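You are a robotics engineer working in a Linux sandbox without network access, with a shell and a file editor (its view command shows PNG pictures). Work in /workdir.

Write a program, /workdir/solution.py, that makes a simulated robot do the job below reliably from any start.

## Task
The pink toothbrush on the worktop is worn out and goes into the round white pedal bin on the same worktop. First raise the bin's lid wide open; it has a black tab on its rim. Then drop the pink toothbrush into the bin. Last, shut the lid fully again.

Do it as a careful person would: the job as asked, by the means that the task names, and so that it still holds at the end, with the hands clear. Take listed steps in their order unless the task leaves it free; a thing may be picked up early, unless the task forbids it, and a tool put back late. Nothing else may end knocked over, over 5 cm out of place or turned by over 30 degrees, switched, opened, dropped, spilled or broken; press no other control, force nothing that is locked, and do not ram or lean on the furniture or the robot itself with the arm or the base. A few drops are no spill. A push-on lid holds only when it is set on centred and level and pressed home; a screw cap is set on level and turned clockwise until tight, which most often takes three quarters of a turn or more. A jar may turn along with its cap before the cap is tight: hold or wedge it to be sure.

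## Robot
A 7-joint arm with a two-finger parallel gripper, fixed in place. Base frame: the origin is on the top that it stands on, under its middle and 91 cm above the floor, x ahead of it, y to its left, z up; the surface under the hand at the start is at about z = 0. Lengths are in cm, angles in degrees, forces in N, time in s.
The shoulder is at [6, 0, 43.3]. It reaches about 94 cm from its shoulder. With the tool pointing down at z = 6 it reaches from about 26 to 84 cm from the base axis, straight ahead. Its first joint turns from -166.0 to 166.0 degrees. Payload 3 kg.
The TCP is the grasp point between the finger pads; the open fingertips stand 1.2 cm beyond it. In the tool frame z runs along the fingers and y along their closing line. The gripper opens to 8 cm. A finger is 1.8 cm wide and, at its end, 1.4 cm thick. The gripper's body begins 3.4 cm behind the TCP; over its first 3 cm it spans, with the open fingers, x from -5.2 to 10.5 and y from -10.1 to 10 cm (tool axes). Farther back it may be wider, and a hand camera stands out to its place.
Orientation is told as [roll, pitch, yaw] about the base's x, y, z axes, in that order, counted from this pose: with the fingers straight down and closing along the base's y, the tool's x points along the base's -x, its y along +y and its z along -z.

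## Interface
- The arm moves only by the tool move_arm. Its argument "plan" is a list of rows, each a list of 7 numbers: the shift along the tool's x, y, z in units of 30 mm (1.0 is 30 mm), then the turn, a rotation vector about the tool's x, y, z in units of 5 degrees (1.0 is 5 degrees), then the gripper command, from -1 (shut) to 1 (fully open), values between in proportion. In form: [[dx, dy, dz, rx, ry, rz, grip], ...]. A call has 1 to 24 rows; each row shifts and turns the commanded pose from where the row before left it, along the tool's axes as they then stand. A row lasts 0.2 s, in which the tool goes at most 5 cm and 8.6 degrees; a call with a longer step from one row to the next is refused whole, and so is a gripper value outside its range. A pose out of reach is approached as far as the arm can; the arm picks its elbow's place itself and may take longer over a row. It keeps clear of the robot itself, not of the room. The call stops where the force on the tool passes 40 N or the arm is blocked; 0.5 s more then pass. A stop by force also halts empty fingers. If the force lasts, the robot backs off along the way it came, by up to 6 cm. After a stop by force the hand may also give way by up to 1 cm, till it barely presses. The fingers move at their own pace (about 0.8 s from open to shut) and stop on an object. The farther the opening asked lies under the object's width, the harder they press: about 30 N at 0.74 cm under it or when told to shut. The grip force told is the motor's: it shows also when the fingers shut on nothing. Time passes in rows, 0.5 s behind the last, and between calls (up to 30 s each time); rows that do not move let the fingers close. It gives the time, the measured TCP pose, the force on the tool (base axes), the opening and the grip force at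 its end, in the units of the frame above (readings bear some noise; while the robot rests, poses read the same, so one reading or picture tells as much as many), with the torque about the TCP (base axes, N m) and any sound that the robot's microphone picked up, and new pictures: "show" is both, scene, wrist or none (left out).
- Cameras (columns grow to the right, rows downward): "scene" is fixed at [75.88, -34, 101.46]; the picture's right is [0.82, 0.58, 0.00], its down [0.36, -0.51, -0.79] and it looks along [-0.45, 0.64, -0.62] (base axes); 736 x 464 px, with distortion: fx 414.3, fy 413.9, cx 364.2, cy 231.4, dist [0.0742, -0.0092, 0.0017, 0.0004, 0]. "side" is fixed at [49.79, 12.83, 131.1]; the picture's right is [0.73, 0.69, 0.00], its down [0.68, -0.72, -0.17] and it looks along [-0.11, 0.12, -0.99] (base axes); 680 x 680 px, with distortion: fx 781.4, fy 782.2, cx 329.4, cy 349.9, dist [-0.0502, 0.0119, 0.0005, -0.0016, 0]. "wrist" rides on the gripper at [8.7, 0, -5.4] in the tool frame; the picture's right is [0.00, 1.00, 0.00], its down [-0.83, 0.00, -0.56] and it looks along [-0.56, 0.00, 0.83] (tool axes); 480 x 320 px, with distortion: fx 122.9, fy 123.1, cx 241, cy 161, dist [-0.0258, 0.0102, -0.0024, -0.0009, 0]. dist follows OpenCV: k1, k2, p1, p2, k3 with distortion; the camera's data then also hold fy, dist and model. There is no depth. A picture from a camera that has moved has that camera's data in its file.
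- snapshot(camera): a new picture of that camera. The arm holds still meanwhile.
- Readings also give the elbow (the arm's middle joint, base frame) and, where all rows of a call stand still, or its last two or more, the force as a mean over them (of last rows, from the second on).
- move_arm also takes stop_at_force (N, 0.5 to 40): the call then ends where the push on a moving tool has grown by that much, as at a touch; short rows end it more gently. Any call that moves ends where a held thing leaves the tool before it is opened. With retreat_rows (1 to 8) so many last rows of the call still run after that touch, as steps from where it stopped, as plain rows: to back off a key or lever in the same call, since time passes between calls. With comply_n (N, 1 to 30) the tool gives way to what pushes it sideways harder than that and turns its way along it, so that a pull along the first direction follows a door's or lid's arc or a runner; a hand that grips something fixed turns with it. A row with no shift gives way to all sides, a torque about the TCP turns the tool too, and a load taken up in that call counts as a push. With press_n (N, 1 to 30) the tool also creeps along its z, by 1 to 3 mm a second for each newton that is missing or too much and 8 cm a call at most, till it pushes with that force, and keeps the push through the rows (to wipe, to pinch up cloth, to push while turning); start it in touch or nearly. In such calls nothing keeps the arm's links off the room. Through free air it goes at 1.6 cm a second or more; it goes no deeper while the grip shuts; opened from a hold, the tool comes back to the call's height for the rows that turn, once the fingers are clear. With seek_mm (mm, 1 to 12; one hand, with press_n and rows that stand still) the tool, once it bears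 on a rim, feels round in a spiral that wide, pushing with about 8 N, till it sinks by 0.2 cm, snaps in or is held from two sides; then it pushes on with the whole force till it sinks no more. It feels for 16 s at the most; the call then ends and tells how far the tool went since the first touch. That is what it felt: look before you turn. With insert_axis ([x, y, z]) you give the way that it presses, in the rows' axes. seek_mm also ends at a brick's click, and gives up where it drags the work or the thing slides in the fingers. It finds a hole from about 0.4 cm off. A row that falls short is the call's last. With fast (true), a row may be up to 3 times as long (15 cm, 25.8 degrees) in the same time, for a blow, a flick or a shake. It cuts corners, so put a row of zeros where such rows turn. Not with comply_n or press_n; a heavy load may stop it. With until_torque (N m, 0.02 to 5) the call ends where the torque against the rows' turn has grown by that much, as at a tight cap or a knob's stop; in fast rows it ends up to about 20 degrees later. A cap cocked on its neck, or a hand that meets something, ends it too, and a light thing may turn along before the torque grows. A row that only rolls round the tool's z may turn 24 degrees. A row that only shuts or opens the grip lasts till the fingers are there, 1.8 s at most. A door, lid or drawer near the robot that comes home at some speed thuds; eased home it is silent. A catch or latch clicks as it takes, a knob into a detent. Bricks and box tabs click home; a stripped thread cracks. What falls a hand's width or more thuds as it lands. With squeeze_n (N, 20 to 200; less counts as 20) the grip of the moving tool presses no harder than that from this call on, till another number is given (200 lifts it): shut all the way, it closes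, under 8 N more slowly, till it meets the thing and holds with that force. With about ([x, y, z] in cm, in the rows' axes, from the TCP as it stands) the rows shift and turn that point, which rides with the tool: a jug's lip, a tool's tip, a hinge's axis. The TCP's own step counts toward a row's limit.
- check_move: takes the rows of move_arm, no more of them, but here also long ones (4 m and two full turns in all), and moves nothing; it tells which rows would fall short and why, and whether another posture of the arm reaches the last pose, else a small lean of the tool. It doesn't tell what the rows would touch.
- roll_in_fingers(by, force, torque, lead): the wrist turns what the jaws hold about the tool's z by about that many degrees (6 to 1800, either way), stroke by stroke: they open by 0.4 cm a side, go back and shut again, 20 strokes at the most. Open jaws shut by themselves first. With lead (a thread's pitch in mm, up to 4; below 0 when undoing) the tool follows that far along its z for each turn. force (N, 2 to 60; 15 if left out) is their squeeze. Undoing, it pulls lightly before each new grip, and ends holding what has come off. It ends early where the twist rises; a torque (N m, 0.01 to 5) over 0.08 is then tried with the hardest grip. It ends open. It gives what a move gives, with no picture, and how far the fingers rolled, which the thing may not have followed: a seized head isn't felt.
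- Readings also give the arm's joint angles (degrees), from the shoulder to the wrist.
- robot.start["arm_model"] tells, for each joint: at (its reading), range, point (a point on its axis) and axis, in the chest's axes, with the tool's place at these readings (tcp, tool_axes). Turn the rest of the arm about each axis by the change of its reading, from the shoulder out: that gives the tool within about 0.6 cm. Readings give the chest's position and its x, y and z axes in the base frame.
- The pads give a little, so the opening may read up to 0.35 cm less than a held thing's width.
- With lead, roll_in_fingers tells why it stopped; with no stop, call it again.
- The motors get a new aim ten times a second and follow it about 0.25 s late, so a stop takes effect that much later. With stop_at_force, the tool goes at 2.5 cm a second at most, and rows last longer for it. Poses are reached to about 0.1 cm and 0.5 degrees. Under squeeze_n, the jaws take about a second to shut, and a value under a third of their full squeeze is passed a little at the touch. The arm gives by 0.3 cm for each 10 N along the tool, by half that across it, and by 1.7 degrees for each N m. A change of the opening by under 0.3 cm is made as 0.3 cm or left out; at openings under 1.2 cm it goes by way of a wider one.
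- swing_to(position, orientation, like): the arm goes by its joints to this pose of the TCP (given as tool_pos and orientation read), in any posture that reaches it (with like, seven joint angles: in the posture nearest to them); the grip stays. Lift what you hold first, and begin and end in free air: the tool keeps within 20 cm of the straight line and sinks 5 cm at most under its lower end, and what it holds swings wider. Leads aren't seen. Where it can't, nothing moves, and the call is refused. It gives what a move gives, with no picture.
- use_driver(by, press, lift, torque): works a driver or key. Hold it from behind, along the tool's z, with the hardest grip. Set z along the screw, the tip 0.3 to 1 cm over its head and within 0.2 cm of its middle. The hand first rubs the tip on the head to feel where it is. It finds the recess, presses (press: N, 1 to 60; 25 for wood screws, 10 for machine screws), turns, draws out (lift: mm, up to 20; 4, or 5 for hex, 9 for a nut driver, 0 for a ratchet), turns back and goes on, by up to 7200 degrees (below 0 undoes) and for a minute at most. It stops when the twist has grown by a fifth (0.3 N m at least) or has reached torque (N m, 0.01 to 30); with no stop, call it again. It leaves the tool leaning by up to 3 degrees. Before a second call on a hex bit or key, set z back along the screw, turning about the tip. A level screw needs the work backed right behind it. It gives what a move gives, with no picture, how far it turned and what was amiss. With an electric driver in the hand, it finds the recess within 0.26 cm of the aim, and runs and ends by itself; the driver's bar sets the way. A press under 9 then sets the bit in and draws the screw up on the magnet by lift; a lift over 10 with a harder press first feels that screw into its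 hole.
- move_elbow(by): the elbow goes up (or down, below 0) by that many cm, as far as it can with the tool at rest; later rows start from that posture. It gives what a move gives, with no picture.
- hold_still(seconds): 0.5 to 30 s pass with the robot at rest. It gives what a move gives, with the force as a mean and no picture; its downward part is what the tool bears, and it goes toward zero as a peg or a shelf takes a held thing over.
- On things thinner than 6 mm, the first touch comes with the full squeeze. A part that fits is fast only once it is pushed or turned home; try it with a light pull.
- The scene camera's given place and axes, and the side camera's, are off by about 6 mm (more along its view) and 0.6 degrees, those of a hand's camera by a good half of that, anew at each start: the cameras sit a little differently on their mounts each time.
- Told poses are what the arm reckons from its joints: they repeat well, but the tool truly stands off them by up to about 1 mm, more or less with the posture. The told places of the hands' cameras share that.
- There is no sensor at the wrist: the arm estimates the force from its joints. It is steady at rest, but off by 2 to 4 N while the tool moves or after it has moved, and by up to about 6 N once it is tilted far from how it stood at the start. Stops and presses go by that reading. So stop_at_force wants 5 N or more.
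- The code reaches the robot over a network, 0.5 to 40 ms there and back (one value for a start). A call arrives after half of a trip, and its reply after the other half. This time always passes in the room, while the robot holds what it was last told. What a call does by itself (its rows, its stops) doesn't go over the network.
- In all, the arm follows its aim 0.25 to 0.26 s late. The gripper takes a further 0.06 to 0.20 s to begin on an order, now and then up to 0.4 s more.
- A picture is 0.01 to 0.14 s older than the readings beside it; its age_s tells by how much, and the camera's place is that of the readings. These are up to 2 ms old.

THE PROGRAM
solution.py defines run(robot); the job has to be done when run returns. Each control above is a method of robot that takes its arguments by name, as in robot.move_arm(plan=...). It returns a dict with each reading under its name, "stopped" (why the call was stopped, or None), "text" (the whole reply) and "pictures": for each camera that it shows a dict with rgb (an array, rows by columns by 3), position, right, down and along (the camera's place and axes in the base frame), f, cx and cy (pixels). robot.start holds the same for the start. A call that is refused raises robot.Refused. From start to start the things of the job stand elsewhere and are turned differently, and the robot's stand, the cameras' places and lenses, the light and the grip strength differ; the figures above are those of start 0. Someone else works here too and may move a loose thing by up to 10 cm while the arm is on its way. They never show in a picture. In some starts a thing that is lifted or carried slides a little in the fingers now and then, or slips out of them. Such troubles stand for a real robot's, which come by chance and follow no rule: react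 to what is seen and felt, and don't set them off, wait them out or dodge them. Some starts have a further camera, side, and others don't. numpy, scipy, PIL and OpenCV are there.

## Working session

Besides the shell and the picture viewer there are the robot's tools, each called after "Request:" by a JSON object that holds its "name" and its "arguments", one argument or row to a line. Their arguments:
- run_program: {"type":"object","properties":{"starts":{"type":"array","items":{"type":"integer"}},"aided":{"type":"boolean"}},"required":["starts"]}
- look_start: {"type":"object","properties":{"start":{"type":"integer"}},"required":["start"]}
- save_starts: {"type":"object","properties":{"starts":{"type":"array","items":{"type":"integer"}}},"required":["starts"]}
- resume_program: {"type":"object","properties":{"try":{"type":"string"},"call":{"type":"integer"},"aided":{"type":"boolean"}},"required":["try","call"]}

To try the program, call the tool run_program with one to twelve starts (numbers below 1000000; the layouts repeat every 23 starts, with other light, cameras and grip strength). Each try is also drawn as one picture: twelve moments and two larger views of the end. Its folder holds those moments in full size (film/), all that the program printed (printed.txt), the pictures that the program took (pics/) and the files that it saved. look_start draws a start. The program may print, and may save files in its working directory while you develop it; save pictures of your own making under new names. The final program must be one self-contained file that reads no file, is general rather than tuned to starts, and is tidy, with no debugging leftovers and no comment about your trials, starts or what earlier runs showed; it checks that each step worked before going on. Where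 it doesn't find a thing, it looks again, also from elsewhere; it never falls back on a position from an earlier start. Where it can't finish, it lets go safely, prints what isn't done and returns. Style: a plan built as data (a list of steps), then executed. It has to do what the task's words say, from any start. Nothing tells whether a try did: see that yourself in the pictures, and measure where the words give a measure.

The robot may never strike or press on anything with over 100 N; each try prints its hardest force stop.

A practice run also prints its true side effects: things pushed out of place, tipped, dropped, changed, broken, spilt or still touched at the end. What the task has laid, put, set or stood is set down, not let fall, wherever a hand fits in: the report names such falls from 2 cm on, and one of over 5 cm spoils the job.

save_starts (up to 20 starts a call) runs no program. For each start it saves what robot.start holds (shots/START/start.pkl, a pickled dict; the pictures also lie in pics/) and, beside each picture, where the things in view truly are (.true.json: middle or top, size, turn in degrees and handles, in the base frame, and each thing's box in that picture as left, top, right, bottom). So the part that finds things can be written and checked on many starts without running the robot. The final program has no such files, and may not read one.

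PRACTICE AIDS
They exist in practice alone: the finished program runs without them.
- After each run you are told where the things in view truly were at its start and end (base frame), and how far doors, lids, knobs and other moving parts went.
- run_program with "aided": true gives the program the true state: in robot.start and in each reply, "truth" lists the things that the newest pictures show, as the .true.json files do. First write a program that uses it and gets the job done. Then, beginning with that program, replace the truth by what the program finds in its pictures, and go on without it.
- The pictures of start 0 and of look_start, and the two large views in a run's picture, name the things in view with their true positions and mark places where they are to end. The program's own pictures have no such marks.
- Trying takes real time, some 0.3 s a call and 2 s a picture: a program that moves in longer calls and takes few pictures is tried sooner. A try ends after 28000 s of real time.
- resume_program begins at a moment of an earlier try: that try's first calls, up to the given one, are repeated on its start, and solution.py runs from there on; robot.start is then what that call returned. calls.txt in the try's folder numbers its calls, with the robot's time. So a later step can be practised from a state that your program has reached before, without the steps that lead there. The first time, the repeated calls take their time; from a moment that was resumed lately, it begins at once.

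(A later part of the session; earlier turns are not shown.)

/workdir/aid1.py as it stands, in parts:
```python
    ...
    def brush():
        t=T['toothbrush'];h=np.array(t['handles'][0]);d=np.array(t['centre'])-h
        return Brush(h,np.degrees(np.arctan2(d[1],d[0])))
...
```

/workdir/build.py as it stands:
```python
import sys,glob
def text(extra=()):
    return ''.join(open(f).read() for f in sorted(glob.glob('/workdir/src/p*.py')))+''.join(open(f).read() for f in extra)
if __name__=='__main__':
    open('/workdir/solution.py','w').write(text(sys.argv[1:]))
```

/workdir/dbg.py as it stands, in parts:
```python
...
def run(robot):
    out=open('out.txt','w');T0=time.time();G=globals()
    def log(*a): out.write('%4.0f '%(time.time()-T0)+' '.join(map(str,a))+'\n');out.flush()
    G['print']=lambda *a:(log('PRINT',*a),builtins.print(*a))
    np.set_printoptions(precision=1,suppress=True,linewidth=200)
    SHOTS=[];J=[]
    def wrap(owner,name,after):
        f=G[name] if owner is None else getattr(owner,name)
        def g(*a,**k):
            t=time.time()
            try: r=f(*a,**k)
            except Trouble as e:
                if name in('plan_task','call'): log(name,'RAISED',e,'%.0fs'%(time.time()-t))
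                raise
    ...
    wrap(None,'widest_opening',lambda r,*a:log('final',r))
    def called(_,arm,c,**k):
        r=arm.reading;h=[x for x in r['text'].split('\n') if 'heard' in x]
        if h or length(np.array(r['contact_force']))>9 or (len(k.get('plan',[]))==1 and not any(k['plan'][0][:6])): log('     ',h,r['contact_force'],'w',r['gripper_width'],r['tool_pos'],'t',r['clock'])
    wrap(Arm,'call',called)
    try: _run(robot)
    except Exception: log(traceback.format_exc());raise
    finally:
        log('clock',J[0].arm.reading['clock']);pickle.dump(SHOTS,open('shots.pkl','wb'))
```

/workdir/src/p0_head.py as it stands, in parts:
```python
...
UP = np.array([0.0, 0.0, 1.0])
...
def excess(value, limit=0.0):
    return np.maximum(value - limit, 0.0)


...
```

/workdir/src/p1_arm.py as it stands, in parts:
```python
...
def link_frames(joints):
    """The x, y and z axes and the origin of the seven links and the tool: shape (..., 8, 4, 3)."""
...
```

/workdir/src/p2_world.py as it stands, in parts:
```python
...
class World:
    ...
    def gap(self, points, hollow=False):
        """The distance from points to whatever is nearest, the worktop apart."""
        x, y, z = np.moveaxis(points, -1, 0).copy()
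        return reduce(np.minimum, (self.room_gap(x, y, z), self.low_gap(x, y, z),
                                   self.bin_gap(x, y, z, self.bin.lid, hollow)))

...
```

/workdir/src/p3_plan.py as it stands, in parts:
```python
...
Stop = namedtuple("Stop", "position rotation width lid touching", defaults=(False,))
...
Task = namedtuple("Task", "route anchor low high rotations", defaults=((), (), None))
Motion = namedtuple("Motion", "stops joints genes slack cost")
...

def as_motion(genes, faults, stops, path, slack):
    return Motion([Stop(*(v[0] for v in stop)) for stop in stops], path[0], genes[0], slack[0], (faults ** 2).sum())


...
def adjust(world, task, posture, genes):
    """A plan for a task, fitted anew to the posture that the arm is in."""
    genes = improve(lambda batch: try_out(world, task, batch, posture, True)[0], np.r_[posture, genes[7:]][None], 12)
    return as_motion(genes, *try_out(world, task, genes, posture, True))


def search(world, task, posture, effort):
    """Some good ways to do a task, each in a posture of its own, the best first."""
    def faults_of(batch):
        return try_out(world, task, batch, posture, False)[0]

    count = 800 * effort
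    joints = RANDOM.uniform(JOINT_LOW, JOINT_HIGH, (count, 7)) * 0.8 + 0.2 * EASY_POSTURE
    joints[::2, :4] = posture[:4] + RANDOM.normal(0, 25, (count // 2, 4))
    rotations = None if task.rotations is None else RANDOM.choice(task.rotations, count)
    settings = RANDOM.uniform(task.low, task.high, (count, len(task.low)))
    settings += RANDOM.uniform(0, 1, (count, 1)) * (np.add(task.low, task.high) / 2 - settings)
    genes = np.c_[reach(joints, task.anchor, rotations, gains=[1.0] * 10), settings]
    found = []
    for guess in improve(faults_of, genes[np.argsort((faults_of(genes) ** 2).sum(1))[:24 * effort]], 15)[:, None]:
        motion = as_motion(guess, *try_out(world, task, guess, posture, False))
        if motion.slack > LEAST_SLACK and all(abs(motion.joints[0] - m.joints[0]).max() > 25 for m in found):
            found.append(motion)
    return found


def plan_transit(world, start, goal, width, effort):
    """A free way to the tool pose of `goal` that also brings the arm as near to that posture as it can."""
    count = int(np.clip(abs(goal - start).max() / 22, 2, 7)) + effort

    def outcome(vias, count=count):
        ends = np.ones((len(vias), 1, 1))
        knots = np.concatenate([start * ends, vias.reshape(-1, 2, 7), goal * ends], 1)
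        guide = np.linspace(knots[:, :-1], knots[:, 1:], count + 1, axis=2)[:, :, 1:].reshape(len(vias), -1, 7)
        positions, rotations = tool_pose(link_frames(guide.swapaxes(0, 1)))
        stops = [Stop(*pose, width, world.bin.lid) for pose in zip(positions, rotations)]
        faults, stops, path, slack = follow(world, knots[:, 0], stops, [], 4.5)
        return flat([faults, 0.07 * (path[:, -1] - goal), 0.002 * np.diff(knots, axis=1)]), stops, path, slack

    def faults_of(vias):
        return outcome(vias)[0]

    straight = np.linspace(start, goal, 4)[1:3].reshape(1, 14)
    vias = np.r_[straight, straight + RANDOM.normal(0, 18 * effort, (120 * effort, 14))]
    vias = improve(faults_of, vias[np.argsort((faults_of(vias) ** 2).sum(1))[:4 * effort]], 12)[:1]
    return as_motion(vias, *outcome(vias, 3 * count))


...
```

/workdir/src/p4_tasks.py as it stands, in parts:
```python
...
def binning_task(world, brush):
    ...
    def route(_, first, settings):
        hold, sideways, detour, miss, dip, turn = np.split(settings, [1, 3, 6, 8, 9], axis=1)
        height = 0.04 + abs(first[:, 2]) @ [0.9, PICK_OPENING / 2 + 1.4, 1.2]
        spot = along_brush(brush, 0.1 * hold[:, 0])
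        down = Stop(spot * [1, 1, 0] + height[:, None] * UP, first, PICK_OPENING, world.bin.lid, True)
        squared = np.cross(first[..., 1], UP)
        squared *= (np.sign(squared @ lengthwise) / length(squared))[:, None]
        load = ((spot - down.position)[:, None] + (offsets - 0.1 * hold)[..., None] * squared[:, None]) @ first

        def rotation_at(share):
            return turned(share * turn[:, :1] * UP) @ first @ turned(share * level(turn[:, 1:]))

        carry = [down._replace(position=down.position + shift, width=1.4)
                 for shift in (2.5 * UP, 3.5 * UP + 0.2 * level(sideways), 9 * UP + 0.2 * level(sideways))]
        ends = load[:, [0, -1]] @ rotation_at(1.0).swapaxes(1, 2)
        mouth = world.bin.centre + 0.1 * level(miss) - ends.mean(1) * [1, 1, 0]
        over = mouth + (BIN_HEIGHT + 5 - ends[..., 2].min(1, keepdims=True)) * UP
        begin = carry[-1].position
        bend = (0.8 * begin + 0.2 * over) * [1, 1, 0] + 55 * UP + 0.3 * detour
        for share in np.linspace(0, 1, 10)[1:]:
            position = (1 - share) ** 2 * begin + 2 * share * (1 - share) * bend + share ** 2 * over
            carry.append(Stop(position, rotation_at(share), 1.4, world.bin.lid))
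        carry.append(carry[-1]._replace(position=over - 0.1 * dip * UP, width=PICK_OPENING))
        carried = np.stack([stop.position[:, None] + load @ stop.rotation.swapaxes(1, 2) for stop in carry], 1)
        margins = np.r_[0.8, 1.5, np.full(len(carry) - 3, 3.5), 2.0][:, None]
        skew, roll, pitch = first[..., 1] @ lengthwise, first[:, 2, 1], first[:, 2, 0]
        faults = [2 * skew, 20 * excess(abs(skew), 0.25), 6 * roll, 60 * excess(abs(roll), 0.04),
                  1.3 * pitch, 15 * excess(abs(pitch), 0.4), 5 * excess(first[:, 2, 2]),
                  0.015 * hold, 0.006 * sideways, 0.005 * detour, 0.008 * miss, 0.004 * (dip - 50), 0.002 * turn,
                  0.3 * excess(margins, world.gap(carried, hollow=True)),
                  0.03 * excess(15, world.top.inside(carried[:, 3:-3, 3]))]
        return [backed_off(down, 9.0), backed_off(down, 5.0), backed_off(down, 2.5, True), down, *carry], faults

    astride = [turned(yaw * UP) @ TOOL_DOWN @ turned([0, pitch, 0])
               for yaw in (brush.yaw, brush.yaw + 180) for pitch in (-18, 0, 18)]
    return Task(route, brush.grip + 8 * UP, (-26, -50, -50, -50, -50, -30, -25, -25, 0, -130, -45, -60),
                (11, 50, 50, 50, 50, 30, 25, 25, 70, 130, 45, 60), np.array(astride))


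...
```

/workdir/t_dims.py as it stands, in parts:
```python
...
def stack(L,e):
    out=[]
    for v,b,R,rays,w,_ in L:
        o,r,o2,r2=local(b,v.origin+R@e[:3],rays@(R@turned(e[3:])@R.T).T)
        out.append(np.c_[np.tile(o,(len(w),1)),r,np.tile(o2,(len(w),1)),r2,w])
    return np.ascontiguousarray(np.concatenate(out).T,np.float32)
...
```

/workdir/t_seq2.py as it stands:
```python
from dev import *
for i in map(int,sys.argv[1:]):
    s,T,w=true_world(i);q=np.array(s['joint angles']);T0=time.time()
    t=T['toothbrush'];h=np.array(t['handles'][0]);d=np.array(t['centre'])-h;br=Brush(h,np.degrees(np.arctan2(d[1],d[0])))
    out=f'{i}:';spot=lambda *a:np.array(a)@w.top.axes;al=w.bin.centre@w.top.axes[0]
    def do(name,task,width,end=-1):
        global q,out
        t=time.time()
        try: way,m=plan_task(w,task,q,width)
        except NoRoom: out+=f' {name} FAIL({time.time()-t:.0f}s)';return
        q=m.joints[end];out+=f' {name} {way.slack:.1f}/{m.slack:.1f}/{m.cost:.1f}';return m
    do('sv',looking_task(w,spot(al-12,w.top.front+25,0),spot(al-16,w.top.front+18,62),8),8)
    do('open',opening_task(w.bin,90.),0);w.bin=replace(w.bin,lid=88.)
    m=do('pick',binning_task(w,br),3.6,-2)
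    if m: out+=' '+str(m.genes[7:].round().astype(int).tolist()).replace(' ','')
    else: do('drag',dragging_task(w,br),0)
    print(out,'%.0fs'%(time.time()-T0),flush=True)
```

```bash
cd /workdir && python - <<'E'
import re
p='src/p4_tasks.py';s=open(p).read()
old=s[s.index("        hold, sideways, detour, miss, dip, turn"):s.index("        height = 0.04")]
s=s.replace(old,"        hold, sideways, detour, approach, miss, dip, turn = np.split(settings, [1, 3, 6, 9, 11, 12], axis=1)\n")
old=s[s.index("        bend = (0.8 * begin"):s.index("        carry.append(carry[-1]._replace(position=over")]
s=s.replace(old,"""        curve = np.stack([begin, begin * [1, 1, 0] + 42 * UP + 0.3 * detour, over + 6 * UP + 0.4 * approach, over], -1)
        for share in np.linspace(0, 1, 14)[1:]:
            weights = [1, 3, 3, 1] * share ** np.arange(4) * (1 - share) ** np.arange(4)[::-1]
            carry.append(Stop(curve @ weights, rotation_at(share), 1.4, world.bin.lid))
""")
s=s.replace("""        margins = np.r_[0.8, 1.5, np.full(len(carry) - 3, 3.5), 2.0][:, None]
""","""        margins, room = np.r_[0.8, 1.5, np.full(len(carry) - 3, 4.0), 2.0][:, None], world.gap(carried, hollow=True)
""")
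s=s.replace("""                  0.015 * hold, 0.006 * sideways, 0.005 * detour, 0.008 * miss, 0.004 * (dip - 50), 0.002 * turn,
                  0.3 * excess(margins, world.gap(carried, hollow=True)),
""","""                  0.015 * hold, 0.006 * sideways, 0.005 * detour, 0.004 * approach, 0.008 * miss, 0.004 * (dip - 50),
                  0.002 * turn, 0.25 * excess(margins, room) + excess(margins - 1.5, room),
""")
s=s.replace("""    return Task(route, brush.grip + 8 * UP, (-26, -50, -50, -50, -50, -30, -25, -25, 0, -130, -45, -60),
                (11, 50, 50, 50, 50, 30, 25, 25, 70, 130, 45, 60), np.array(astride))""",
"""    low = (-26, -50, -50, -50, -50, -30, -80, -80, -15, -25, -25, 0, -130, -45, -60)
    high = (11, 50, 50, 50, 50, 70, 80, 80, 70, 25, 25, 70, 130, 45, 60)
    return Task(route, brush.grip + 8 * UP, low, high, np.array(astride))""")
open(p,'w').write(s)
p='src/p3_plan.py';s=open(p).read()
s=s.replace('''def as_motion(genes, faults, stops, path, slack):
    return Motion([Stop(*(v[0] for v in stop)) for stop in stops], path[0], genes[0], slack[0], (faults ** 2).sum())
''','''def as_motion(world, genes, faults, stops, path, slack):
    """The first of a batch as a motion; its slack also covers the free stretches between the stops."""
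    stops, path, slack = [Stop(*(v[0] for v in stop)) for stop in stops], path[0], slack[0]
    for before, after, first, last in zip(stops, stops[1:], path, path[1:]):
        if not (before.touching or after.touching):
            between = link_frames(np.linspace(first, last, 6))
            slack = min(slack, world.slack(between, before.width, before.lid, False).min())
    return Motion(stops, path, genes[0], slack, (faults ** 2).sum())
''')
s=s.replace("as_motion(genes, *try","as_motion(world, genes, *try").replace("as_motion(guess,","as_motion(world, guess,").replace("as_motion(vias,","as_motion(world, vias,")
open(p,'w').write(s)
E
(python t_seq2.py 10 6 0 7 1 2 3 4 5 8 9 11 > /tmp/a.txt &  python t_seq2.py 33 12 13 14 15 16 17 18 19 20 21 22 > /tmp/b.txt; wait); cat /tmp/a.txt /tmp/b.txt
```

```text
10: sv 1.0/1.0/0.0 open 0.8/0.3/1.6 pick 1.0/0.5/1.5 [-15,15,37,0,8,47,-40,-45,70,-12,7,35,48,3,-25] 9s
6: sv 1.0/1.0/0.0 open 0.4/0.1/3.7 pick 1.0/0.0/2.3 [12,32,2,49,16,-13,1,-12,-15,-10,-5,31,-11,26,-12] 21s
0: sv 1.0/1.0/0.0 open 1.0/0.8/0.3 pick 0.8/0.7/1.5 [11,44,-34,49,-27,-30,4,-45,21,-4,-6,33,23,15,27] 5s
7: sv 1.0/1.0/0.0 open 1.0/1.0/0.1 pick 0.3/0.4/2.4 [11,-50,-29,-19,-29,-21,-32,1,6,-7,1,40,46,18,13] 5s
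1: sv 1.0/1.0/0.0 open 1.0/0.9/0.3 pick 0.9/0.8/0.5 [5,22,18,11,30,-17,-14,19,-14,-1,2,43,-5,12,17] 5s
2: sv 1.0/1.0/0.0 open 1.0/0.5/0.8 pick 1.0/0.5/0.8 [-6,-15,-37,-1,-37,-6,-11,16,20,-1,2,39,12,21,-20] 5s
3: sv 1.0/1.0/0.0 open 1.0/1.0/0.1 pick 0.9/0.5/0.7 [-10,12,-23,6,-21,-14,-14,-13,-13,-2,-1,41,10,2,-32] 6s
4: sv 1.0/1.0/0.0 open 1.0/1.0/0.1 pick 1.0/0.8/0.4 [-4,27,-10,22,-9,-19,-4,-9,-12,-2,0,25,32,-24,15] 5s
5: sv 1.0/1.0/0.0 open 0.0/0.0/1.7 pick 1.0/0.8/0.5 [-5,10,-23,12,-26,-28,-14,-35,-12,-3,-3,31,48,-19,-21] 11s
8: sv 1.0/1.0/0.0 open 1.0/0.9/0.2 pick 1.0/0.6/0.5 [-14,1,-38,0,-11,-10,-9,3,-11,-2,0,41,10,-29,-25] 6s
9: sv 1.0/1.0/0.0 open 1.0/1.0/0.1 pick 1.0/0.9/0.2 [2,18,4,15,-1,-16,-5,-7,-13,-1,0,30,45,-16,-17] 5s
11: sv 0.3/1.0/0.0 open 0.5/0.4/1.3 pick 1.0/0.9/0.4 [0,24,7,21,-1,-15,-8,-10,-10,-3,0,33,19,0,-27] 5s
33: sv 1.0/1.0/0.0 open 0.7/0.3/1.6 pick 1.0/0.5/1.3 [-11,31,33,10,9,44,-45,-32,70,-10,3,33,43,1,-39] 9s
12: sv 1.0/1.0/0.0 open 1.0/0.7/0.7 pick 1.0/0.9/0.2 [-2,-8,6,-6,6,-11,-6,-3,-12,-6,0,35,21,-16,-10] 5s
13: sv 1.0/1.0/0.0 open -0.0/0.0/3.3 pick 1.0/0.6/0.6 [7,25,-21,13,-21,-6,-28,16,-15,-6,12,23,40,7,3] 9s
14: sv 1.0/1.0/0.0 open 0.8/0.2/1.7 pick 0.8/0.9/0.4 [1,13,-17,14,-24,-16,-12,-19,4,-4,-1,25,20,15,5] 12s
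15: sv 1.0/1.0/0.0 open 1.0/0.7/0.5 pick 0.8/0.5/0.8 [11,3,-28,1,-22,-19,-11,-10,-13,-3,2,38,-7,-6,15] 7s
16: sv 1.0/1.0/0.0 open 1.0/1.0/0.1 pick 0.8/0.5/0.7 [-14,10,-20,6,-17,-19,-6,-5,-15,-2,-2,40,-6,-17,-20] 5s
17: sv 1.0/1.0/0.0 open 1.0/1.0/0.1 pick 1.0/0.5/1.0 [5,5,-25,7,-26,-30,-9,-20,-15,-2,-1,41,61,-39,41] 5s
18: sv 1.0/1.0/0.0 open 1.0/1.0/0.1 pick 1.0/0.8/0.3 [-1,-8,4,-8,19,-4,-6,7,-11,-1,0,36,12,-22,-12] 5s
19: sv 1.0/1.0/0.0 open 1.0/0.8/0.2 pick 0.3/0.3/2.1 [-2,-4,-47,1,-45,-30,-22,-24,-7,-2,-3,35,-23,-13,42] 15s
20: sv 1.0/1.0/0.0 open 1.0/1.0/0.1 pick 1.0/0.5/1.2 [-20,-4,-20,-3,-17,-17,-7,2,-8,-1,1,25,19,-27,16] 5s
21: sv 1.0/1.0/0.0 open 1.0/1.0/0.1 pick 1.0/0.5/1.0 [-9,-2,-14,7,1,-5,7,-40,-15,-3,-5,21,49,16,60] 5s
22: sv 1.0/1.0/0.0 open 1.0/1.0/0.1 pick 1.0/0.5/1.0 [-18,-5,-38,-12,-34,-18,-23,2,-8,-9,-1,39,-4,27,-33] 5s
```

```bash
cd /workdir && python - <<'E'
s=open('dbg.py').read()
s=s.replace("""        r=arm.reading;h=""","""        r=arm.reading;w=J[0].world;CALLS.append(dict(c=c,k=k,r={a:b for a,b in r.items() if a!='pictures'},world=w and (astuple(w.top),astuple(w.bin))));h=""")
s=s.replace("SHOTS=[];J=[]","SHOTS=[];J=[];CALLS=[]")
s=s.replace("pickle.dump(SHOTS,open('shots.pkl','wb'))","pickle.dump(SHOTS,open('shots.pkl','wb'));pickle.dump(CALLS,open('calls.pkl','wb'))")
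s=s.replace("log('     ',h,","log('     #%d'%(len(CALLS)+len(SHOTS)),h,")
open('dbg.py','w').write(s)
E
python build.py dbg.py && python -c "import ast;ast.parse(open('solution.py').read())"
```

```text
(no output)
```

Request:
{"name": "run_program", "arguments": {
  "starts": [125,103,104,105,106,107,108,109,110,111,112,113]
}}

```text
start 125: the program ran to its end; ended at 168 s after 93 calls; force stops 0; side effects: none; picture: runs/017_start125/film.png
truly, at the start (base frame, cm): pedal bin lid middle [32.3, 37.9, 36.3], turned to -0.0 degrees (shut 0.0, open 94.0); toothbrush middle [24.6, -8.6, 0.8], turned -151.0 degrees; pedal bin middle [32.3, 37.8, 17.3], turned -156.0 degrees
truly, at the end (base frame, cm): pedal bin lid middle [32.3, 37.7, 36.3], turned to -0.0 degrees (shut 0.0, open 94.0); pedal bin middle [32.4, 37.6, 17.3], turned -156.0 degrees
truly, parts that move: pedal bin lid turns from 0 (shut) to 94 (open) degrees: -0 at the start, -0 to 89.9 on the way, -0 at the end; pedal turns from 0 (shut) to 6 (open) degrees: -0 at the start, -0 to -0 on the way, -0 at the end; top sink unit drawer slides from 0 (shut) to 475 (open) mm: 0 at the start, 0 to 0 on the way, 0 at the end; second sink unit drawer slides from 0 (shut) to 475 (open) mm: 0 at the start, 0 to 0 on the way, 0 at the end; soap dispenser pump slides from 0 (shut) to 13 (open) mm: -0 at the start, -0 to -0 on the way, -0 at the end
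Done: the toothbrush is in the bin and the lid is shut.

start 103: the program ran to its end; ended at 211 s after 119 calls; force stops 0; side effects: none; picture: runs/017_start103/film.png
truly, at the start (base frame, cm): pedal bin lid middle [47.0, -24.9, 36.3], turned to -0.0 degrees (shut 0.0, open 94.0); toothbrush middle [7.6, -32.8, 0.8], turned 141.0 degrees; pedal bin middle [47.0, -25.0, 17.3], turned -154.0 degrees
truly, at the end (base frame, cm): pedal bin lid middle [47.0, -24.9, 36.3], turned to -0.0 degrees (shut 0.0, open 94.0); pedal bin middle [47.0, -25.0, 17.3], turned -154.0 degrees
truly, parts that move: pedal bin lid turns from 0 (shut) to 94 (open) degrees: -0 at the start, -0 to 90.2 on the way, -0 at the end; soap dispenser pump slides from 0 (shut) to 13 (open) mm: -0 at the start, -0 to -0 on the way, -0 at the end; pedal turns from 0 (shut) to 6 (open) degrees: -0 at the start, -0 to -0 on the way, -0 at the end; top sink unit drawer slides from 0 (shut) to 475 (open) mm: 0 at the start, 0 to 0 on the way, 0 at the end; second sink unit drawer slides from 0 (shut) to 475 (open) mm: 0 at the start, 0 to 0 on the way, 0 at the end
drop the toothbrush into the bin: the toothbrush lies otherwise than it did
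Done: the toothbrush is in the bin and the lid is shut.

start 104: the program ran to its end; ended at 166 s after 92 calls; force stops 0; side effects: none; picture: runs/017_start104/film.png
truly, at the start (base frame, cm): pedal bin lid middle [47.5, -8.3, 36.3], turned to -0.0 degrees (shut 0.0, open 94.0); toothbrush middle [27.2, -33.2, 0.8], turned 128.0 degrees; pedal bin middle [47.6, -8.3, 17.3], turned -102.0 degrees
truly, at the end (base frame, cm): pedal bin lid middle [47.4, -8.3, 36.3], turned to -0.0 degrees (shut 0.0, open 94.0); pedal bin middle [47.5, -8.3, 17.3], turned -102.0 degrees
truly, parts that move: pedal bin lid turns from 0 (shut) to 94 (open) degrees: -0 at the start, -0 to 86.7 on the way, -0 at the end; pedal turns from 0 (shut) to 6 (open) degrees: -0 at the start, -0 to -0 on the way, -0 at the end; soap dispenser pump slides from 0 (shut) to 13 (open) mm: -0 at the start, -0 to -0 on the way, -0 at the end; top sink unit drawer slides from 0 (shut) to 475 (open) mm: 0 at the start, 0 to 0 on the way, 0 at the end; second sink unit drawer slides from 0 (shut) to 475 (open) mm: 0 at the start, 0 to 0 on the way, 0 at the end
Done: the toothbrush is in the bin and the lid is shut.

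start 105: the program ran to its end; ended at 220 s after 121 calls; force stops 0; side effects: none; picture: runs/017_start105/film.png
truly, at the start (base frame, cm): pedal bin lid middle [46.2, -20.6, 36.3], turned to -0.0 degrees (shut 0.0, open 94.0); toothbrush middle [2.4, -28.7, 0.8], turned -123.0 degrees; pedal bin middle [46.2, -20.7, 17.3], turned -178.0 degrees
truly, at the end (base frame, cm): pedal bin lid middle [46.2, -20.7, 36.3], turned to -0.0 degrees (shut 0.0, open 94.0); pedal bin middle [46.2, -20.8, 17.3], turned -178.0 degrees
truly, parts that move: pedal bin lid turns from 0 (shut) to 94 (open) degrees: -0 at the start, -0 to 90.5 on the way, -0 at the end; soap dispenser pump slides from 0 (shut) to 13 (open) mm: -0 at the start, -0 to -0 on the way, -0 at the end; pedal turns from 0 (shut) to 6 (open) degrees: -0 at the start, -0 to -0 on the way, -0 at the end; top sink unit drawer slides from 0 (shut) to 475 (open) mm: 0 at the start, 0 to 0 on the way, 0 at the end; second sink unit drawer slides from 0 (shut) to 475 (open) mm: 0 at the start, 0 to 0 on the way, 0 at the end
Done: the toothbrush is in the bin and the lid is shut.

start 106: the program ran to its end; ended at 209 s after 113 calls; force stops 0; side effects: none; picture: runs/017_start106/film.png
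truly, at the start (base frame, cm): pedal bin lid middle [49.4, -19.8, 36.3], turned to -0.0 degrees (shut 0.0, open 94.0); toothbrush middle [10.5, -28.7, 0.8], turned -6.0 degrees; pedal bin middle [49.4, -19.9, 17.3], turned -147.0 degrees
truly, at the end (base frame, cm): pedal bin lid middle [49.4, -19.8, 36.3], turned to -0.0 degrees (shut 0.0, open 94.0); pedal bin middle [49.5, -19.9, 17.3], turned -147.0 degrees
truly, parts that move: pedal bin lid turns from 0 (shut) to 94 (open) degrees: -0 at the start, -0 to 90.1 on the way, -0 at the end; soap dispenser pump slides from 0 (shut) to 13 (open) mm: -0 at the start, -0 to -0 on the way, -0 at the end; pedal turns from 0 (shut) to 6 (open) degrees: -0 at the start, -0 to -0 on the way, -0 at the end; top sink unit drawer slides from 0 (shut) to 475 (open) mm: 0 at the start, 0 to 0 on the way, 0 at the end; second sink unit drawer slides from 0 (shut) to 475 (open) mm: 0 at the start, 0 to 0 on the way, 0 at the end
Done: the toothbrush is in the bin and the lid is shut.

start 107: the program ran to its end; ended at 220 s after 139 calls; force stops 1, the hardest at 40 N; side effects: none; picture: runs/017_start107/film.png
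truly, at the start (base frame, cm): pedal bin lid middle [38.5, -34.9, 36.3], turned to -0.0 degrees (shut 0.0, open 94.0); toothbrush middle [2.3, -23.3, 0.8], turned -72.0 degrees; pedal bin middle [38.5, -35.0, 17.3], turned -142.0 degrees
truly, at the end (base frame, cm): pedal bin lid middle [38.5, -34.9, 36.3], turned to -0.0 degrees (shut 0.0, open 94.0); pedal bin middle [38.5, -35.0, 17.3], turned -142.0 degrees
truly, parts that move: pedal bin lid turns from 0 (shut) to 94 (open) degrees: -0 at the start, -0 to 90.4 on the way, -0 at the end; pedal turns from 0 (shut) to 6 (open) degrees: -0 at the start, -0 to -0 on the way, -0 at the end; soap dispenser pump slides from 0 (shut) to 13 (open) mm: -0 at the start, -0 to -0 on the way, -0 at the end
drop the toothbrush into the bin: the toothbrush lies otherwise than it did
drop the toothbrush into the bin: a move was stopped (stopped in row 5: the force on the tool passed its limit at 40 N (the readings are from after the stop); the commanded pose is now the measured one)
Done: the toothbrush is in the bin and the lid is shut.

start 108: the program ran to its end; ended at 169 s after 90 calls; force stops 0; side effects: none; picture: runs/017_start108/film.png
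truly, at the start (base frame, cm): pedal bin lid middle [41.3, -25.6, 36.3], turned to -0.0 degrees (shut 0.0, open 94.0); toothbrush middle [-0.8, -22.6, 0.8], turned 156.0 degrees; pedal bin middle [41.4, -25.5, 17.3], turned -44.0 degrees
truly, at the end (base frame, cm): pedal bin lid middle [41.2, -25.5, 36.3], turned to -0.0 degrees (shut 0.0, open 94.0); pedal bin middle [41.2, -25.4, 17.3], turned -44.0 degrees
truly, parts that move: pedal bin lid turns from 0 (shut) to 94 (open) degrees: -0 at the start, -0 to 90.4 on the way, -0 at the end; pedal turns from 0 (shut) to 6 (open) degrees: -0 at the start, -0 to -0 on the way, -0 at the end; soap dispenser pump slides from 0 (shut) to 13 (open) mm: -0 at the start, -0 to -0 on the way, -0 at the end
Done: the toothbrush is in the bin and the lid is shut.

start 109: the program ran to its end; ended at 179 s after 89 calls; force stops 0; side effects: none; picture: runs/017_start109/film.png
truly, at the start (base frame, cm): pedal bin lid middle [42.4, -22.4, 36.3], turned to -0.0 degrees (shut 0.0, open 94.0); toothbrush middle [4.2, -24.5, 0.8], turned -177.0 degrees; pedal bin middle [42.5, -22.3, 17.3], turned -40.0 degrees
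truly, at the end (base frame, cm): pedal bin lid middle [41.5, -23.0, 36.3], turned to -0.0 degrees (shut 0.0, open 94.0); pedal bin middle [41.5, -22.9, 17.3], turned -42.0 degrees
truly, parts that move: pedal bin lid turns from 0 (shut) to 94 (open) degrees: -0 at the start, -0 to 91 on the way, -0 at the end; pedal turns from 0 (shut) to 6 (open) degrees: -0 at the start, -0 to -0 on the way, -0 at the end; soap dispenser pump slides from 0 (shut) to 13 (open) mm: -0 at the start, -0 to -0 on the way, -0 at the end; top sink unit drawer slides from 0 (shut) to 475 (open) mm: 0 at the start, 0 to 0 on the way, 0 at the end
Done: the toothbrush is in the bin and the lid is shut.

start 110: the program ran to its end; ended at 193 s after 108 calls; force stops 0; side effects: none; picture: runs/017_start110/film.png
truly, at the start (base frame, cm): pedal bin lid middle [38.1, -17.1, 36.3], turned to -0.0 degrees (shut 0.0, open 94.0); toothbrush middle [19.2, -46.2, 0.8], turned 159.0 degrees; pedal bin middle [38.2, -17.0, 17.3], turned -47.0 degrees
truly, at the end (base frame, cm): pedal bin lid middle [38.1, -17.1, 36.3], turned to -0.0 degrees (shut 0.0, open 94.0); pedal bin middle [38.2, -17.0, 17.3], turned -47.0 degrees
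truly, parts that move: pedal bin lid turns from 0 (shut) to 94 (open) degrees: -0 at the start, -0 to 90.2 on the way, -0 at the end; pedal turns from 0 (shut) to 6 (open) degrees: -0 at the start, -0 to -0 on the way, -0 at the end; soap dispenser pump slides from 0 (shut) to 13 (open) mm: -0 at the start, -0 to -0 on the way, -0 at the end; top sink unit drawer slides from 0 (shut) to 475 (open) mm: 0 at the start, 0 to 0 on the way, 0 at the end; second sink unit drawer slides from 0 (shut) to 475 (open) mm: 0 at the start, 0 to 0 on the way, 0 at the end
drop the toothbrush into the bin: the toothbrush lies otherwise than it did
Done: the toothbrush is in the bin and the lid is shut.

start 111: the program ran to its end; ended at 414 s after 203 calls; force stops 0; side effects: none; picture: runs/017_start111/film.png
truly, at the start (base frame, cm): pedal bin lid middle [54.7, -10.3, 36.3], turned to -0.0 degrees (shut 0.0, open 94.0); toothbrush middle [28.9, 1.6, 0.8], turned 95.0 degrees; pedal bin middle [54.8, -10.3, 17.3], turned -91.0 degrees
truly, at the end (base frame, cm): pedal bin lid middle [54.7, -10.3, 36.3], turned to -0.0 degrees (shut 0.0, open 94.0); pedal bin middle [54.8, -10.3, 17.3], turned -91.0 degrees
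truly, parts that move: pedal bin lid turns from 0 (shut) to 94 (open) degrees: -0 at the start, -0 to 90.6 on the way, -0 at the end; pedal turns from 0 (shut) to 6 (open) degrees: -0 at the start, -0 to -0 on the way, -0 at the end; soap dispenser pump slides from 0 (shut) to 13 (open) mm: -0 at the start, -0 to -0 on the way, -0 at the end
drop the toothbrush into the bin: the toothbrush lies otherwise than it did
drop the toothbrush into the bin: the planned motion no longer fits
drop the toothbrush into the bin: a move was stopped (stopped in row 4: the held thing left the tool; the commanded pose is now the measured one)
Done: the toothbrush is in the bin and the lid is shut.

start 112: the program ran to its end; ended at 193 s after 107 calls; force stops 0; side effects: none; picture: runs/017_start112/film.png
truly, at the start (base frame, cm): pedal bin lid middle [29.4, -48.0, 36.3], turned to -0.0 degrees (shut 0.0, open 94.0); toothbrush middle [7.2, -22.1, 0.8], turned 10.0 degrees; pedal bin middle [29.5, -48.0, 17.3], turned -114.0 degrees
truly, at the end (base frame, cm): pedal bin lid middle [29.3, -48.7, 36.3], turned to -0.0 degrees (shut 0.0, open 94.0); pedal bin middle [29.4, -48.7, 17.3], turned -111.0 degrees
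truly, parts that move: pedal bin lid turns from 0 (shut) to 94 (open) degrees: -0 at the start, -0 to 90.6 on the way, -0 at the end; pedal turns from 0 (shut) to 6 (open) degrees: -0 at the start, -0 to -0 on the way, -0 at the end; soap dispenser pump slides from 0 (shut) to 13 (open) mm: -0 at the start, -0 to -0 on the way, -0 at the end; top sink unit drawer slides from 0 (shut) to 475 (open) mm: 0 at the start, 0 to 0 on the way, 0 at the end
drop the toothbrush into the bin: the toothbrush lies otherwise than it did
Done: the toothbrush is in the bin and the lid is shut.

start 113: the program ran to its end; ended at 176 s after 97 calls; force stops 0; side effects: none; picture: runs/017_start113/film.png
truly, at the start (base frame, cm): pedal bin lid middle [48.8, 16.9, 36.3], turned to -0.0 degrees (shut 0.0, open 94.0); toothbrush middle [0.8, -20.8, 0.8], turned 45.0 degrees; pedal bin middle [48.8, 17.0, 17.3], turned 12.0 degrees
truly, at the end (base frame, cm): pedal bin lid middle [48.3, 16.9, 36.3], turned to -0.0 degrees (shut 0.0, open 94.0); pedal bin middle [48.3, 17.0, 17.3], turned 11.0 degrees
truly, parts that move: pedal bin lid turns from 0 (shut) to 94 (open) degrees: -0 at the start, -0 to 90.3 on the way, -0 at the end; pedal turns from 0 (shut) to 6 (open) degrees: -0 at the start, -0 to -0 on the way, -0 at the end; top sink unit drawer slides from 0 (shut) to 475 (open) mm: 0 at the start, 0 to 0 on the way, 0 at the end; soap dispenser pump slides from 0 (shut) to 13 (open) mm: -0 at the start, -0 to -0 on the way, -0 at the end
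Done: the toothbrush is in the bin and the lid is shut.
```

```bash
cd /workdir; cat runs/017_start107/out.txt; echo; cat runs/017_start111/out.txt; echo; grep -h -E "final|track|top" runs/017_start104/out.txt; grep -c thud runs/017*/out.txt; grep -E "TRAVEL|RAISED" runs/017*/out.txt
```

```text
  15 find_bin (38.0 -35.0 128.0 0.0)
  26 top 161 [ 44.5   1.  -32.2  65.1]
  28 plan looking way 1.00 slack 0.99 cost 0.01 [-47. -21. -17. 121. -11.  90. -47.] []
  44 find_bin (38.3 -35.0 128.0 0.0)
  77 top 210 [ 44.5   1.  -32.   65.3]
  78 clutter [[25.0, 1.0, 19.0], [30.0, -53.0, 4.0], [19.0, -45.0, 4.0]] {'scene': array([ 0.3,  0. , -0.3]), 'wrist': array([ 0.5,  0.1, -0.6]), 'side': array([0.2, 0.1, 0.6])}
  78   sight 0 (array([  1.1, -19.9]), '288 pink 0.27 head 0.134 d 65')
  78 final 91.0
  80      #9 [] [-0.6, -0.4, -1.0] w 0.0 [20.16, -39.06, 55.16] t 24.1
  91 plan opening way 1.00 slack 0.69 cost 0.53 [-65.  15. -36. 157.  71. 111. -52.] [-15. -15. -24.  -7.   7.  10.  26.]
 100 track 1 (38.4 -35.2 127.4 0.0) like 0.81 3
 102   refit slack 0.69 cost 0.56
 136 track 4 (38.3 -34.9 128.2 90.6) like 0.76 1
 138   sight 5 (array([  1.1, -19.4]), '288 pink 0.25 head 0.189 d 133')
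 140   sight 6 (array([  0.9, -20.1]), '288 pink 0.27 head 0.000 d 139')
 141   sight 7 None
 141      #31 [] [-2.5, 2.3, 3.1] w 3.59 [39.86, -39.03, 61.43] t 60.5
 159 plan binning way 0.85 slack 0.47 cost 0.75 [-89.  18.  -7. 163. -17.  22.  -7.] [ 11.   6. -27.   5. -22. -17.  -9.  -9. -13.  -1.  -1.  40.  38.   5. -18.]
 168   sight 8 (array([  1.3, -19.8]), '288 pink 0.31 head 0.014 d 18')
 170   refit slack 0.37 cost 0.83
 172   sight 9 (array([ -2.6, -24.4]), '263 pink 0.24 head 0.022 d 14')
 173 PRINT drop the toothbrush into the bin: the toothbrush lies otherwise than it did
 174 track 10 (38.8 -34.7 126.6 91.3) like 0.67 2
 176   sight 11 None
 177   sight 12 None
 178   sight 13 (array([ -1.8, -24.4]), '280 pink 0.32 head 0.030 d 19')
 180 plan looking way 0.92 slack 0.99 cost 0.03 [-72.   0. -22. 148. -11.  57. -28.] []
 184   sight 14 (array([ -2. , -24.3]), '281 pink 0.26 head 0.203 d 33')
 184      #65 [] [-2.2, 0.7, 1.5] w 3.59 [1.28, -34.7, 24.1] t 101.8
 203 plan binning way 0.97 slack 0.62 cost 0.43 [-89.  18. -13. 162.  -9.  15. -14.] [  8.  19. -22.  15. -18. -16.  -8.  -7. -13.  -2.   1.  36.  41.  -4. -17.]
 212   sight 15 (array([ -1.9, -24.4]), '281 pink 0.32 head 0.142 d 18')
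 215   refit slack 0.63 cost 0.42
 218   sight 16 (array([ -1.9, -24.4]), '280 pink 0.34 head 0.037 d 13')
 219   refit slack 0.64 cost 0.46
 220 call RAISED a move was stopped (stopped in row 5: the force on the tool passed its limit at 40 N (the readings are from after the stop); the commanded pose is now the measured one) 1s
 223 PRINT drop the toothbrush into the bin: a move was stopped (stopped in row 5: the force on the tool passed its limit at 40 N (the readings are from after the stop); the commanded pose is now the measured one)
 225 track 17 (38.8 -34.8 126.8 91.2) like 0.76 3
 227   sight 18 None
 229   sight 19 None
 231   sight 20 (array([ -1.9, -24.4]), '280 pink 0.32 head 0.116 d 18')
 232      #82 [] [-0.5, 1.0, 1.2] w 3.59 [-1.32, -27.7, 10.11] t 125.2
 237 plan binning way 0.96 slack 0.63 cost 0.42 [-91.  18. -12. 162.  -9.  15. -13.] [  8.  19. -22.  15. -18. -16.  -8.  -7. -13.  -2.   1.  36.  42.  -3. -17.]
 253   sight 21 (array([ -1.9, -24.4]), '280 pink 0.32 head 0.096 d 18')
 253   refit slack 0.63 cost 0.42
 256   sight 22 (array([ -1.9, -24.5]), '280 pink 0.35 head 0.083 d 13')
 258   refit slack 0.64 cost 0.46
 260      #95 [] [-1.5, 2.5, 1.8] w 1.43 [-1.67, -25.33, 1.44] t 144.4
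 280 track 23 (38.6 -34.9 127.0 91.3) like 0.91 3
 286      #101 ['heard: thud'] [-0.3, 1.1, 1.3] w 3.62 [36.45, -32.96, 38.83] t 159.0
 288 plan looking way 1.00 slack 0.97 cost 0.01 [-42.  -9.   6. 114. -11.  81. -36.] []
 296 track 24 (38.5 -34.9 127.9 90.1) like 0.89 3
 296 inbin True
 300 plan closing way 1.00 slack 0.69 cost 0.89 [-67.   0.  -2.  95.  40.  82.  15.] [-40.  34.  14.  -1.  -1.   4.  24.  26.  80.   8.]
 309 track 25 (38.5 -34.9 128.3 90.4) like 0.91 3
 309   refit slack 0.69 cost 0.88
 310      #120 [] [-1.4, 3.8, 1.9] w 7.97 [38.19, -49.56, 63.81] t 188.2
 327 track 28 (38.3 -35.0 128.6 0.0) like 0.71 1
 328 plan looking way 1.00 slack 0.99 cost 0.02 [-54. -24.  -6. 124.  -8.  88. -50.] []
 336 PRINT Done: the toothbrush is in the bin and the lid is shut.
 336 clock 220.3

  42 find_bin (54.4 -9.9 179.1 0.0)
  51 top 94 [ 45.    1.  -12.   65.7]
  54 plan looking way 1.00 slack 0.99 cost 0.02 [-19. -37. -16. 132.  -8.  95. -11.] []
  67 find_bin (54.7 -10.3 178.5 0.0)
 103 top 157 [ 45.    1.  -12.   65.2]
 103 clutter [[40.0, 15.0, 19.0], [45.0, -40.0, 4.0], [34.0, -31.0, 4.0]] {'scene': array([-1.2,  1.4, -0.1]), 'wrist': array([-0.2,  0.2,  0.5]), 'side': array([ 0.4, -0.3, -0. ])}
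 104   sight 0 (array([29.2, -1.7]), '96 pink 0.24 head 0.135 d 63')
 104 final 91.0
 106      #9 [] [2.1, 0.1, -0.1] w 0.0 [30.46, -21.02, 55.25] t 29.6
 119 plan opening way 1.00 slack 0.76 cost 0.24 [-31.   7. -36. 158.  76. 101.   1.] [ 49.  31.   3. -11.  11.  -2.  20.]
 126 track 1 (55.0 -10.2 179.3 0.0) like 0.86 3
 128   refit slack 0.76 cost 0.24
 157 track 4 (54.8 -10.3 179.0 90.6) like 0.92 1
 159   sight 5 (array([29.3, -2.1]), '96 pink 0.29 head 0.146 d 156')
 161   sight 6 None
 161   sight 7 None
 161      #31 [] [3.4, -0.1, 1.4] w 3.6 [58.96, -11.21, 61.52] t 66.4
 219 plan binning way 0.37 slack 0.39 cost 1.78 [  80.  -44. -125.  165.  -94.   34.  -61.] [ -3.  23.  31.  18.  38.   3. -23.   5.  10. -11.  -4.  39.  27. -21.  60.]
 270   sight 8 (array([29.3, -1.7]), '95 pink 0.34 head 0.172 d 17')
 271   refit slack 0.42 cost 1.81
 275   sight 9 (array([28.3,  7.4]), '97 pink 0.27 head 0.020 d 20')
 276 PRINT drop the toothbrush into the bin: the toothbrush lies otherwise than it did
 278 track 10 (54.8 -10.2 178.4 92.2) like 0.53 2
 279   sight 11 None
 282   sight 12 (array([28.2,  7.1]), '97 pink 0.35 head 0.152 d 133')
 283   sight 13 (array([28.4,  7.3]), '97 pink 0.31 head 0.023 d 24')
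 283      #62 [] [0.7, -0.4, -0.4] w 3.6 [30.14, -3.48, 10.37] t 122.7
 299 plan binning way 0.33 slack 0.00 cost 3.53 [ 101.  -42. -125.  166. -104.   34.  -23.] [-20.  22.  -8.  20.  37.  -7. -14.  15.   2. -25.   4.  22.  34. -16.  23.]
 314   sight 14 (array([28.3,  7.1]), '96 pink 0.33 head 0.208 d 18')
 315 PRINT drop the toothbrush into the bin: the planned motion no longer fits
 324 track 17 (54.8 -10.4 179.8 90.6) like 0.35 1
 327   sight 18 (array([28.3,  6.8]), '97 pink 0.31 head 0.043 d 160')
 329   sight 19 None
 330   sight 20 (array([28.4,  7.1]), '97 pink 0.33 head 0.211 d 18')
 330      #79 [] [0.4, 0.3, 1.0] w 3.6 [28.99, 5.01, 10.43] t 155.7
 348 plan binning way 0.29 slack 0.04 cost 2.69 [ 101.  -43. -122.  167. -105.   39.  -16.] [-23.  22.  -6.  18.  16. -30. -40.  -2. -14.  -8.   6.  36.  70. -45.  60.]
 360   TRAVEL OFF
 373 plan binning way 0.31 slack 0.10 cost 2.68 [ 102.  -42. -123.  167. -104.   37.  -16.] [-22.  22.  -6.  18.  15. -30. -42.   2. -15.  -7.   4.  42.  69. -45.  60.]
 385   TRAVEL OFF
 399 plan binning way 0.28 slack 0.05 cost 2.78 [ 101.  -44. -121.  167. -104.   42.  -14.] [-25.  21.  -6.  18.  16. -30. -36.  -4.   1.  -5.   4.  37.  71. -45.  60.]
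 411   TRAVEL OFF
 424 plan binning way 0.42 slack 0.01 cost 3.75 [ 102.  -40. -130.  166. -102.   26.  -28.] [-13.  24.  -6.   7.  34. -23.   2.  14.  55. -25.   1.  21. -30. -33. -30.]
 437   sight 21 (array([28.3,  7.2]), '96 pink 0.33 head 0.192 d 17')
 437   refit slack 0.23 cost 4.16
 439   sight 22 (array([28.3,  7.3]), '96 pink 0.30 head 0.052 d 12')
 440   refit slack 0.15 cost 4.45
 441      #119 [] [0.8, -0.4, 1.8] w 1.4 [28.4, 6.41, 1.51] t 265.6
 442 call RAISED a move was stopped (stopped in row 4: the held thing left the tool; the commanded pose is now the measured one) 1s
 444 PRINT drop the toothbrush into the bin: a move was stopped (stopped in row 4: the held thing left the tool; the commanded pose is now the measured one)
 445 track 23 (54.9 -10.5 179.5 90.8) like 0.66 2
 446   sight 24 (array([28.1,  6.6]), '100 pink 0.31 head 0.045 d 160')
 447   sight 25 None
 447   sight 26 (array([28.1,  7. ]), '99 pink 0.33 head 0.135 d 17')
 448      #126 [] [0.7, 0.5, 0.9] w 3.6 [29.03, 5.14, 10.38] t 272.8
 460 plan binning way 0.35 slack -0.19 cost 3.65 [ 103.  -39. -126.  166. -104.   32.  -22.] [-21.  26.  -4.  18.  24.  -3.  -2.  11.  19. -20.   0.  35.  44.  -9.  27.]
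 466   TRAVEL OFF
 479 plan binning way 0.43 slack 0.01 cost 3.52 [  3.  18.   3. 165.  86.  24.  -0.] [ -1.  21.  -3.  30.   5.  13. -10.  32.  24. -25.  -2.  26.  25.  -2.  -5.]
 499   sight 27 (array([28.3,  6.9]), '99 pink 0.32 head 0.209 d 17')
 500   refit slack 0.00 cost 3.10
 501   sight 28 (array([28.3,  6.8]), '100 pink 0.30 head 0.208 d 12')
 502   refit slack 0.01 cost 3.16
 503      #159 [] [0.8, -1.5, 1.8] w 1.4 [28.3, 6.31, 1.62] t 340.4
 514 track 29 (54.9 -10.3 179.6 94.0) like 0.83 3
 515      #165 ['heard: thud'] [0.2, 0.7, 0.6] w 3.6 [55.25, -12.92, 39.58] t 355.3
 517 plan looking way 1.00 slack 0.99 cost 0.01 [ -4.   1.  -8. 100.  -1.  88.  -8.] []
 522 track 30 (54.8 -10.3 178.9 93.4) like 0.91 3
 522 inbin True
 524 plan closing way 1.00 slack 0.69 cost 0.77 [-20.  15. -12.  74.  40.  93.  11.] [-31.  43.  -1.  -4.  -2.   8.  24.  26.  78.   8.]
 530 track 31 (54.8 -10.3 179.2 90.7) like 0.87 3
 530   refit slack 0.69 cost 0.74
 531      #184 [] [1.0, 1.1, 0.3] w 7.6 [67.24, -19.38, 64.09] t 381.6
 546 track 34 (54.7 -10.3 179.2 0.0) like 0.69 1
 547 plan looking way 1.00 slack 0.98 cost 0.01 [-23. -37.  -4. 134.  -6.  93. -30.] []
 552 PRINT Done: the toothbrush is in the bin and the lid is shut.
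 552 clock 414.1

  28 top 148 [ 45.    1.  -17.   64.5]
  75 top 257 [ 45.    1.  -17.2  64.9]
  76 final 88.0
 100 track 1 (47.4 -8.3 167.3 0.0) like 0.80 3
 132 track 4 (47.4 -8.2 167.5 87.1) like 0.76 1
 180 track 10 (47.6 -8.4 168.1 87.9) like 0.67 2
 191 track 11 (47.6 -8.3 167.6 87.5) like 0.87 3
 214 track 12 (47.3 -8.6 168.9 87.0) like 0.81 3
 247 track 15 (47.4 -8.2 167.9 0.2) like 0.57 1
runs/017_start103/out.txt:1
runs/017_start104/out.txt:1
runs/017_start105/out.txt:1
runs/017_start106/out.txt:1
runs/017_start107/out.txt:1
runs/017_start108/out.txt:1
runs/017_start109/out.txt:1
runs/017_start110/out.txt:2
runs/017_start111/out.txt:1
runs/017_start112/out.txt:1
runs/017_start113/out.txt:1
runs/017_start125/out.txt:1
runs/017_start107/out.txt: 220 call RAISED a move was stopped (stopped in row 5: the force on the tool passed its limit at 40 N (the readings are from after the stop); the commanded pose is now the measured one) 1s
runs/017_start111/out.txt: 360   TRAVEL OFF
runs/017_start111/out.txt: 385   TRAVEL OFF
runs/017_start111/out.txt: 411   TRAVEL OFF
runs/017_start111/out.txt: 442 call RAISED a move was stopped (stopped in row 4: the held thing left the tool; the commanded pose is now the measured one) 1s
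runs/017_start111/out.txt: 466   TRAVEL OFF
```

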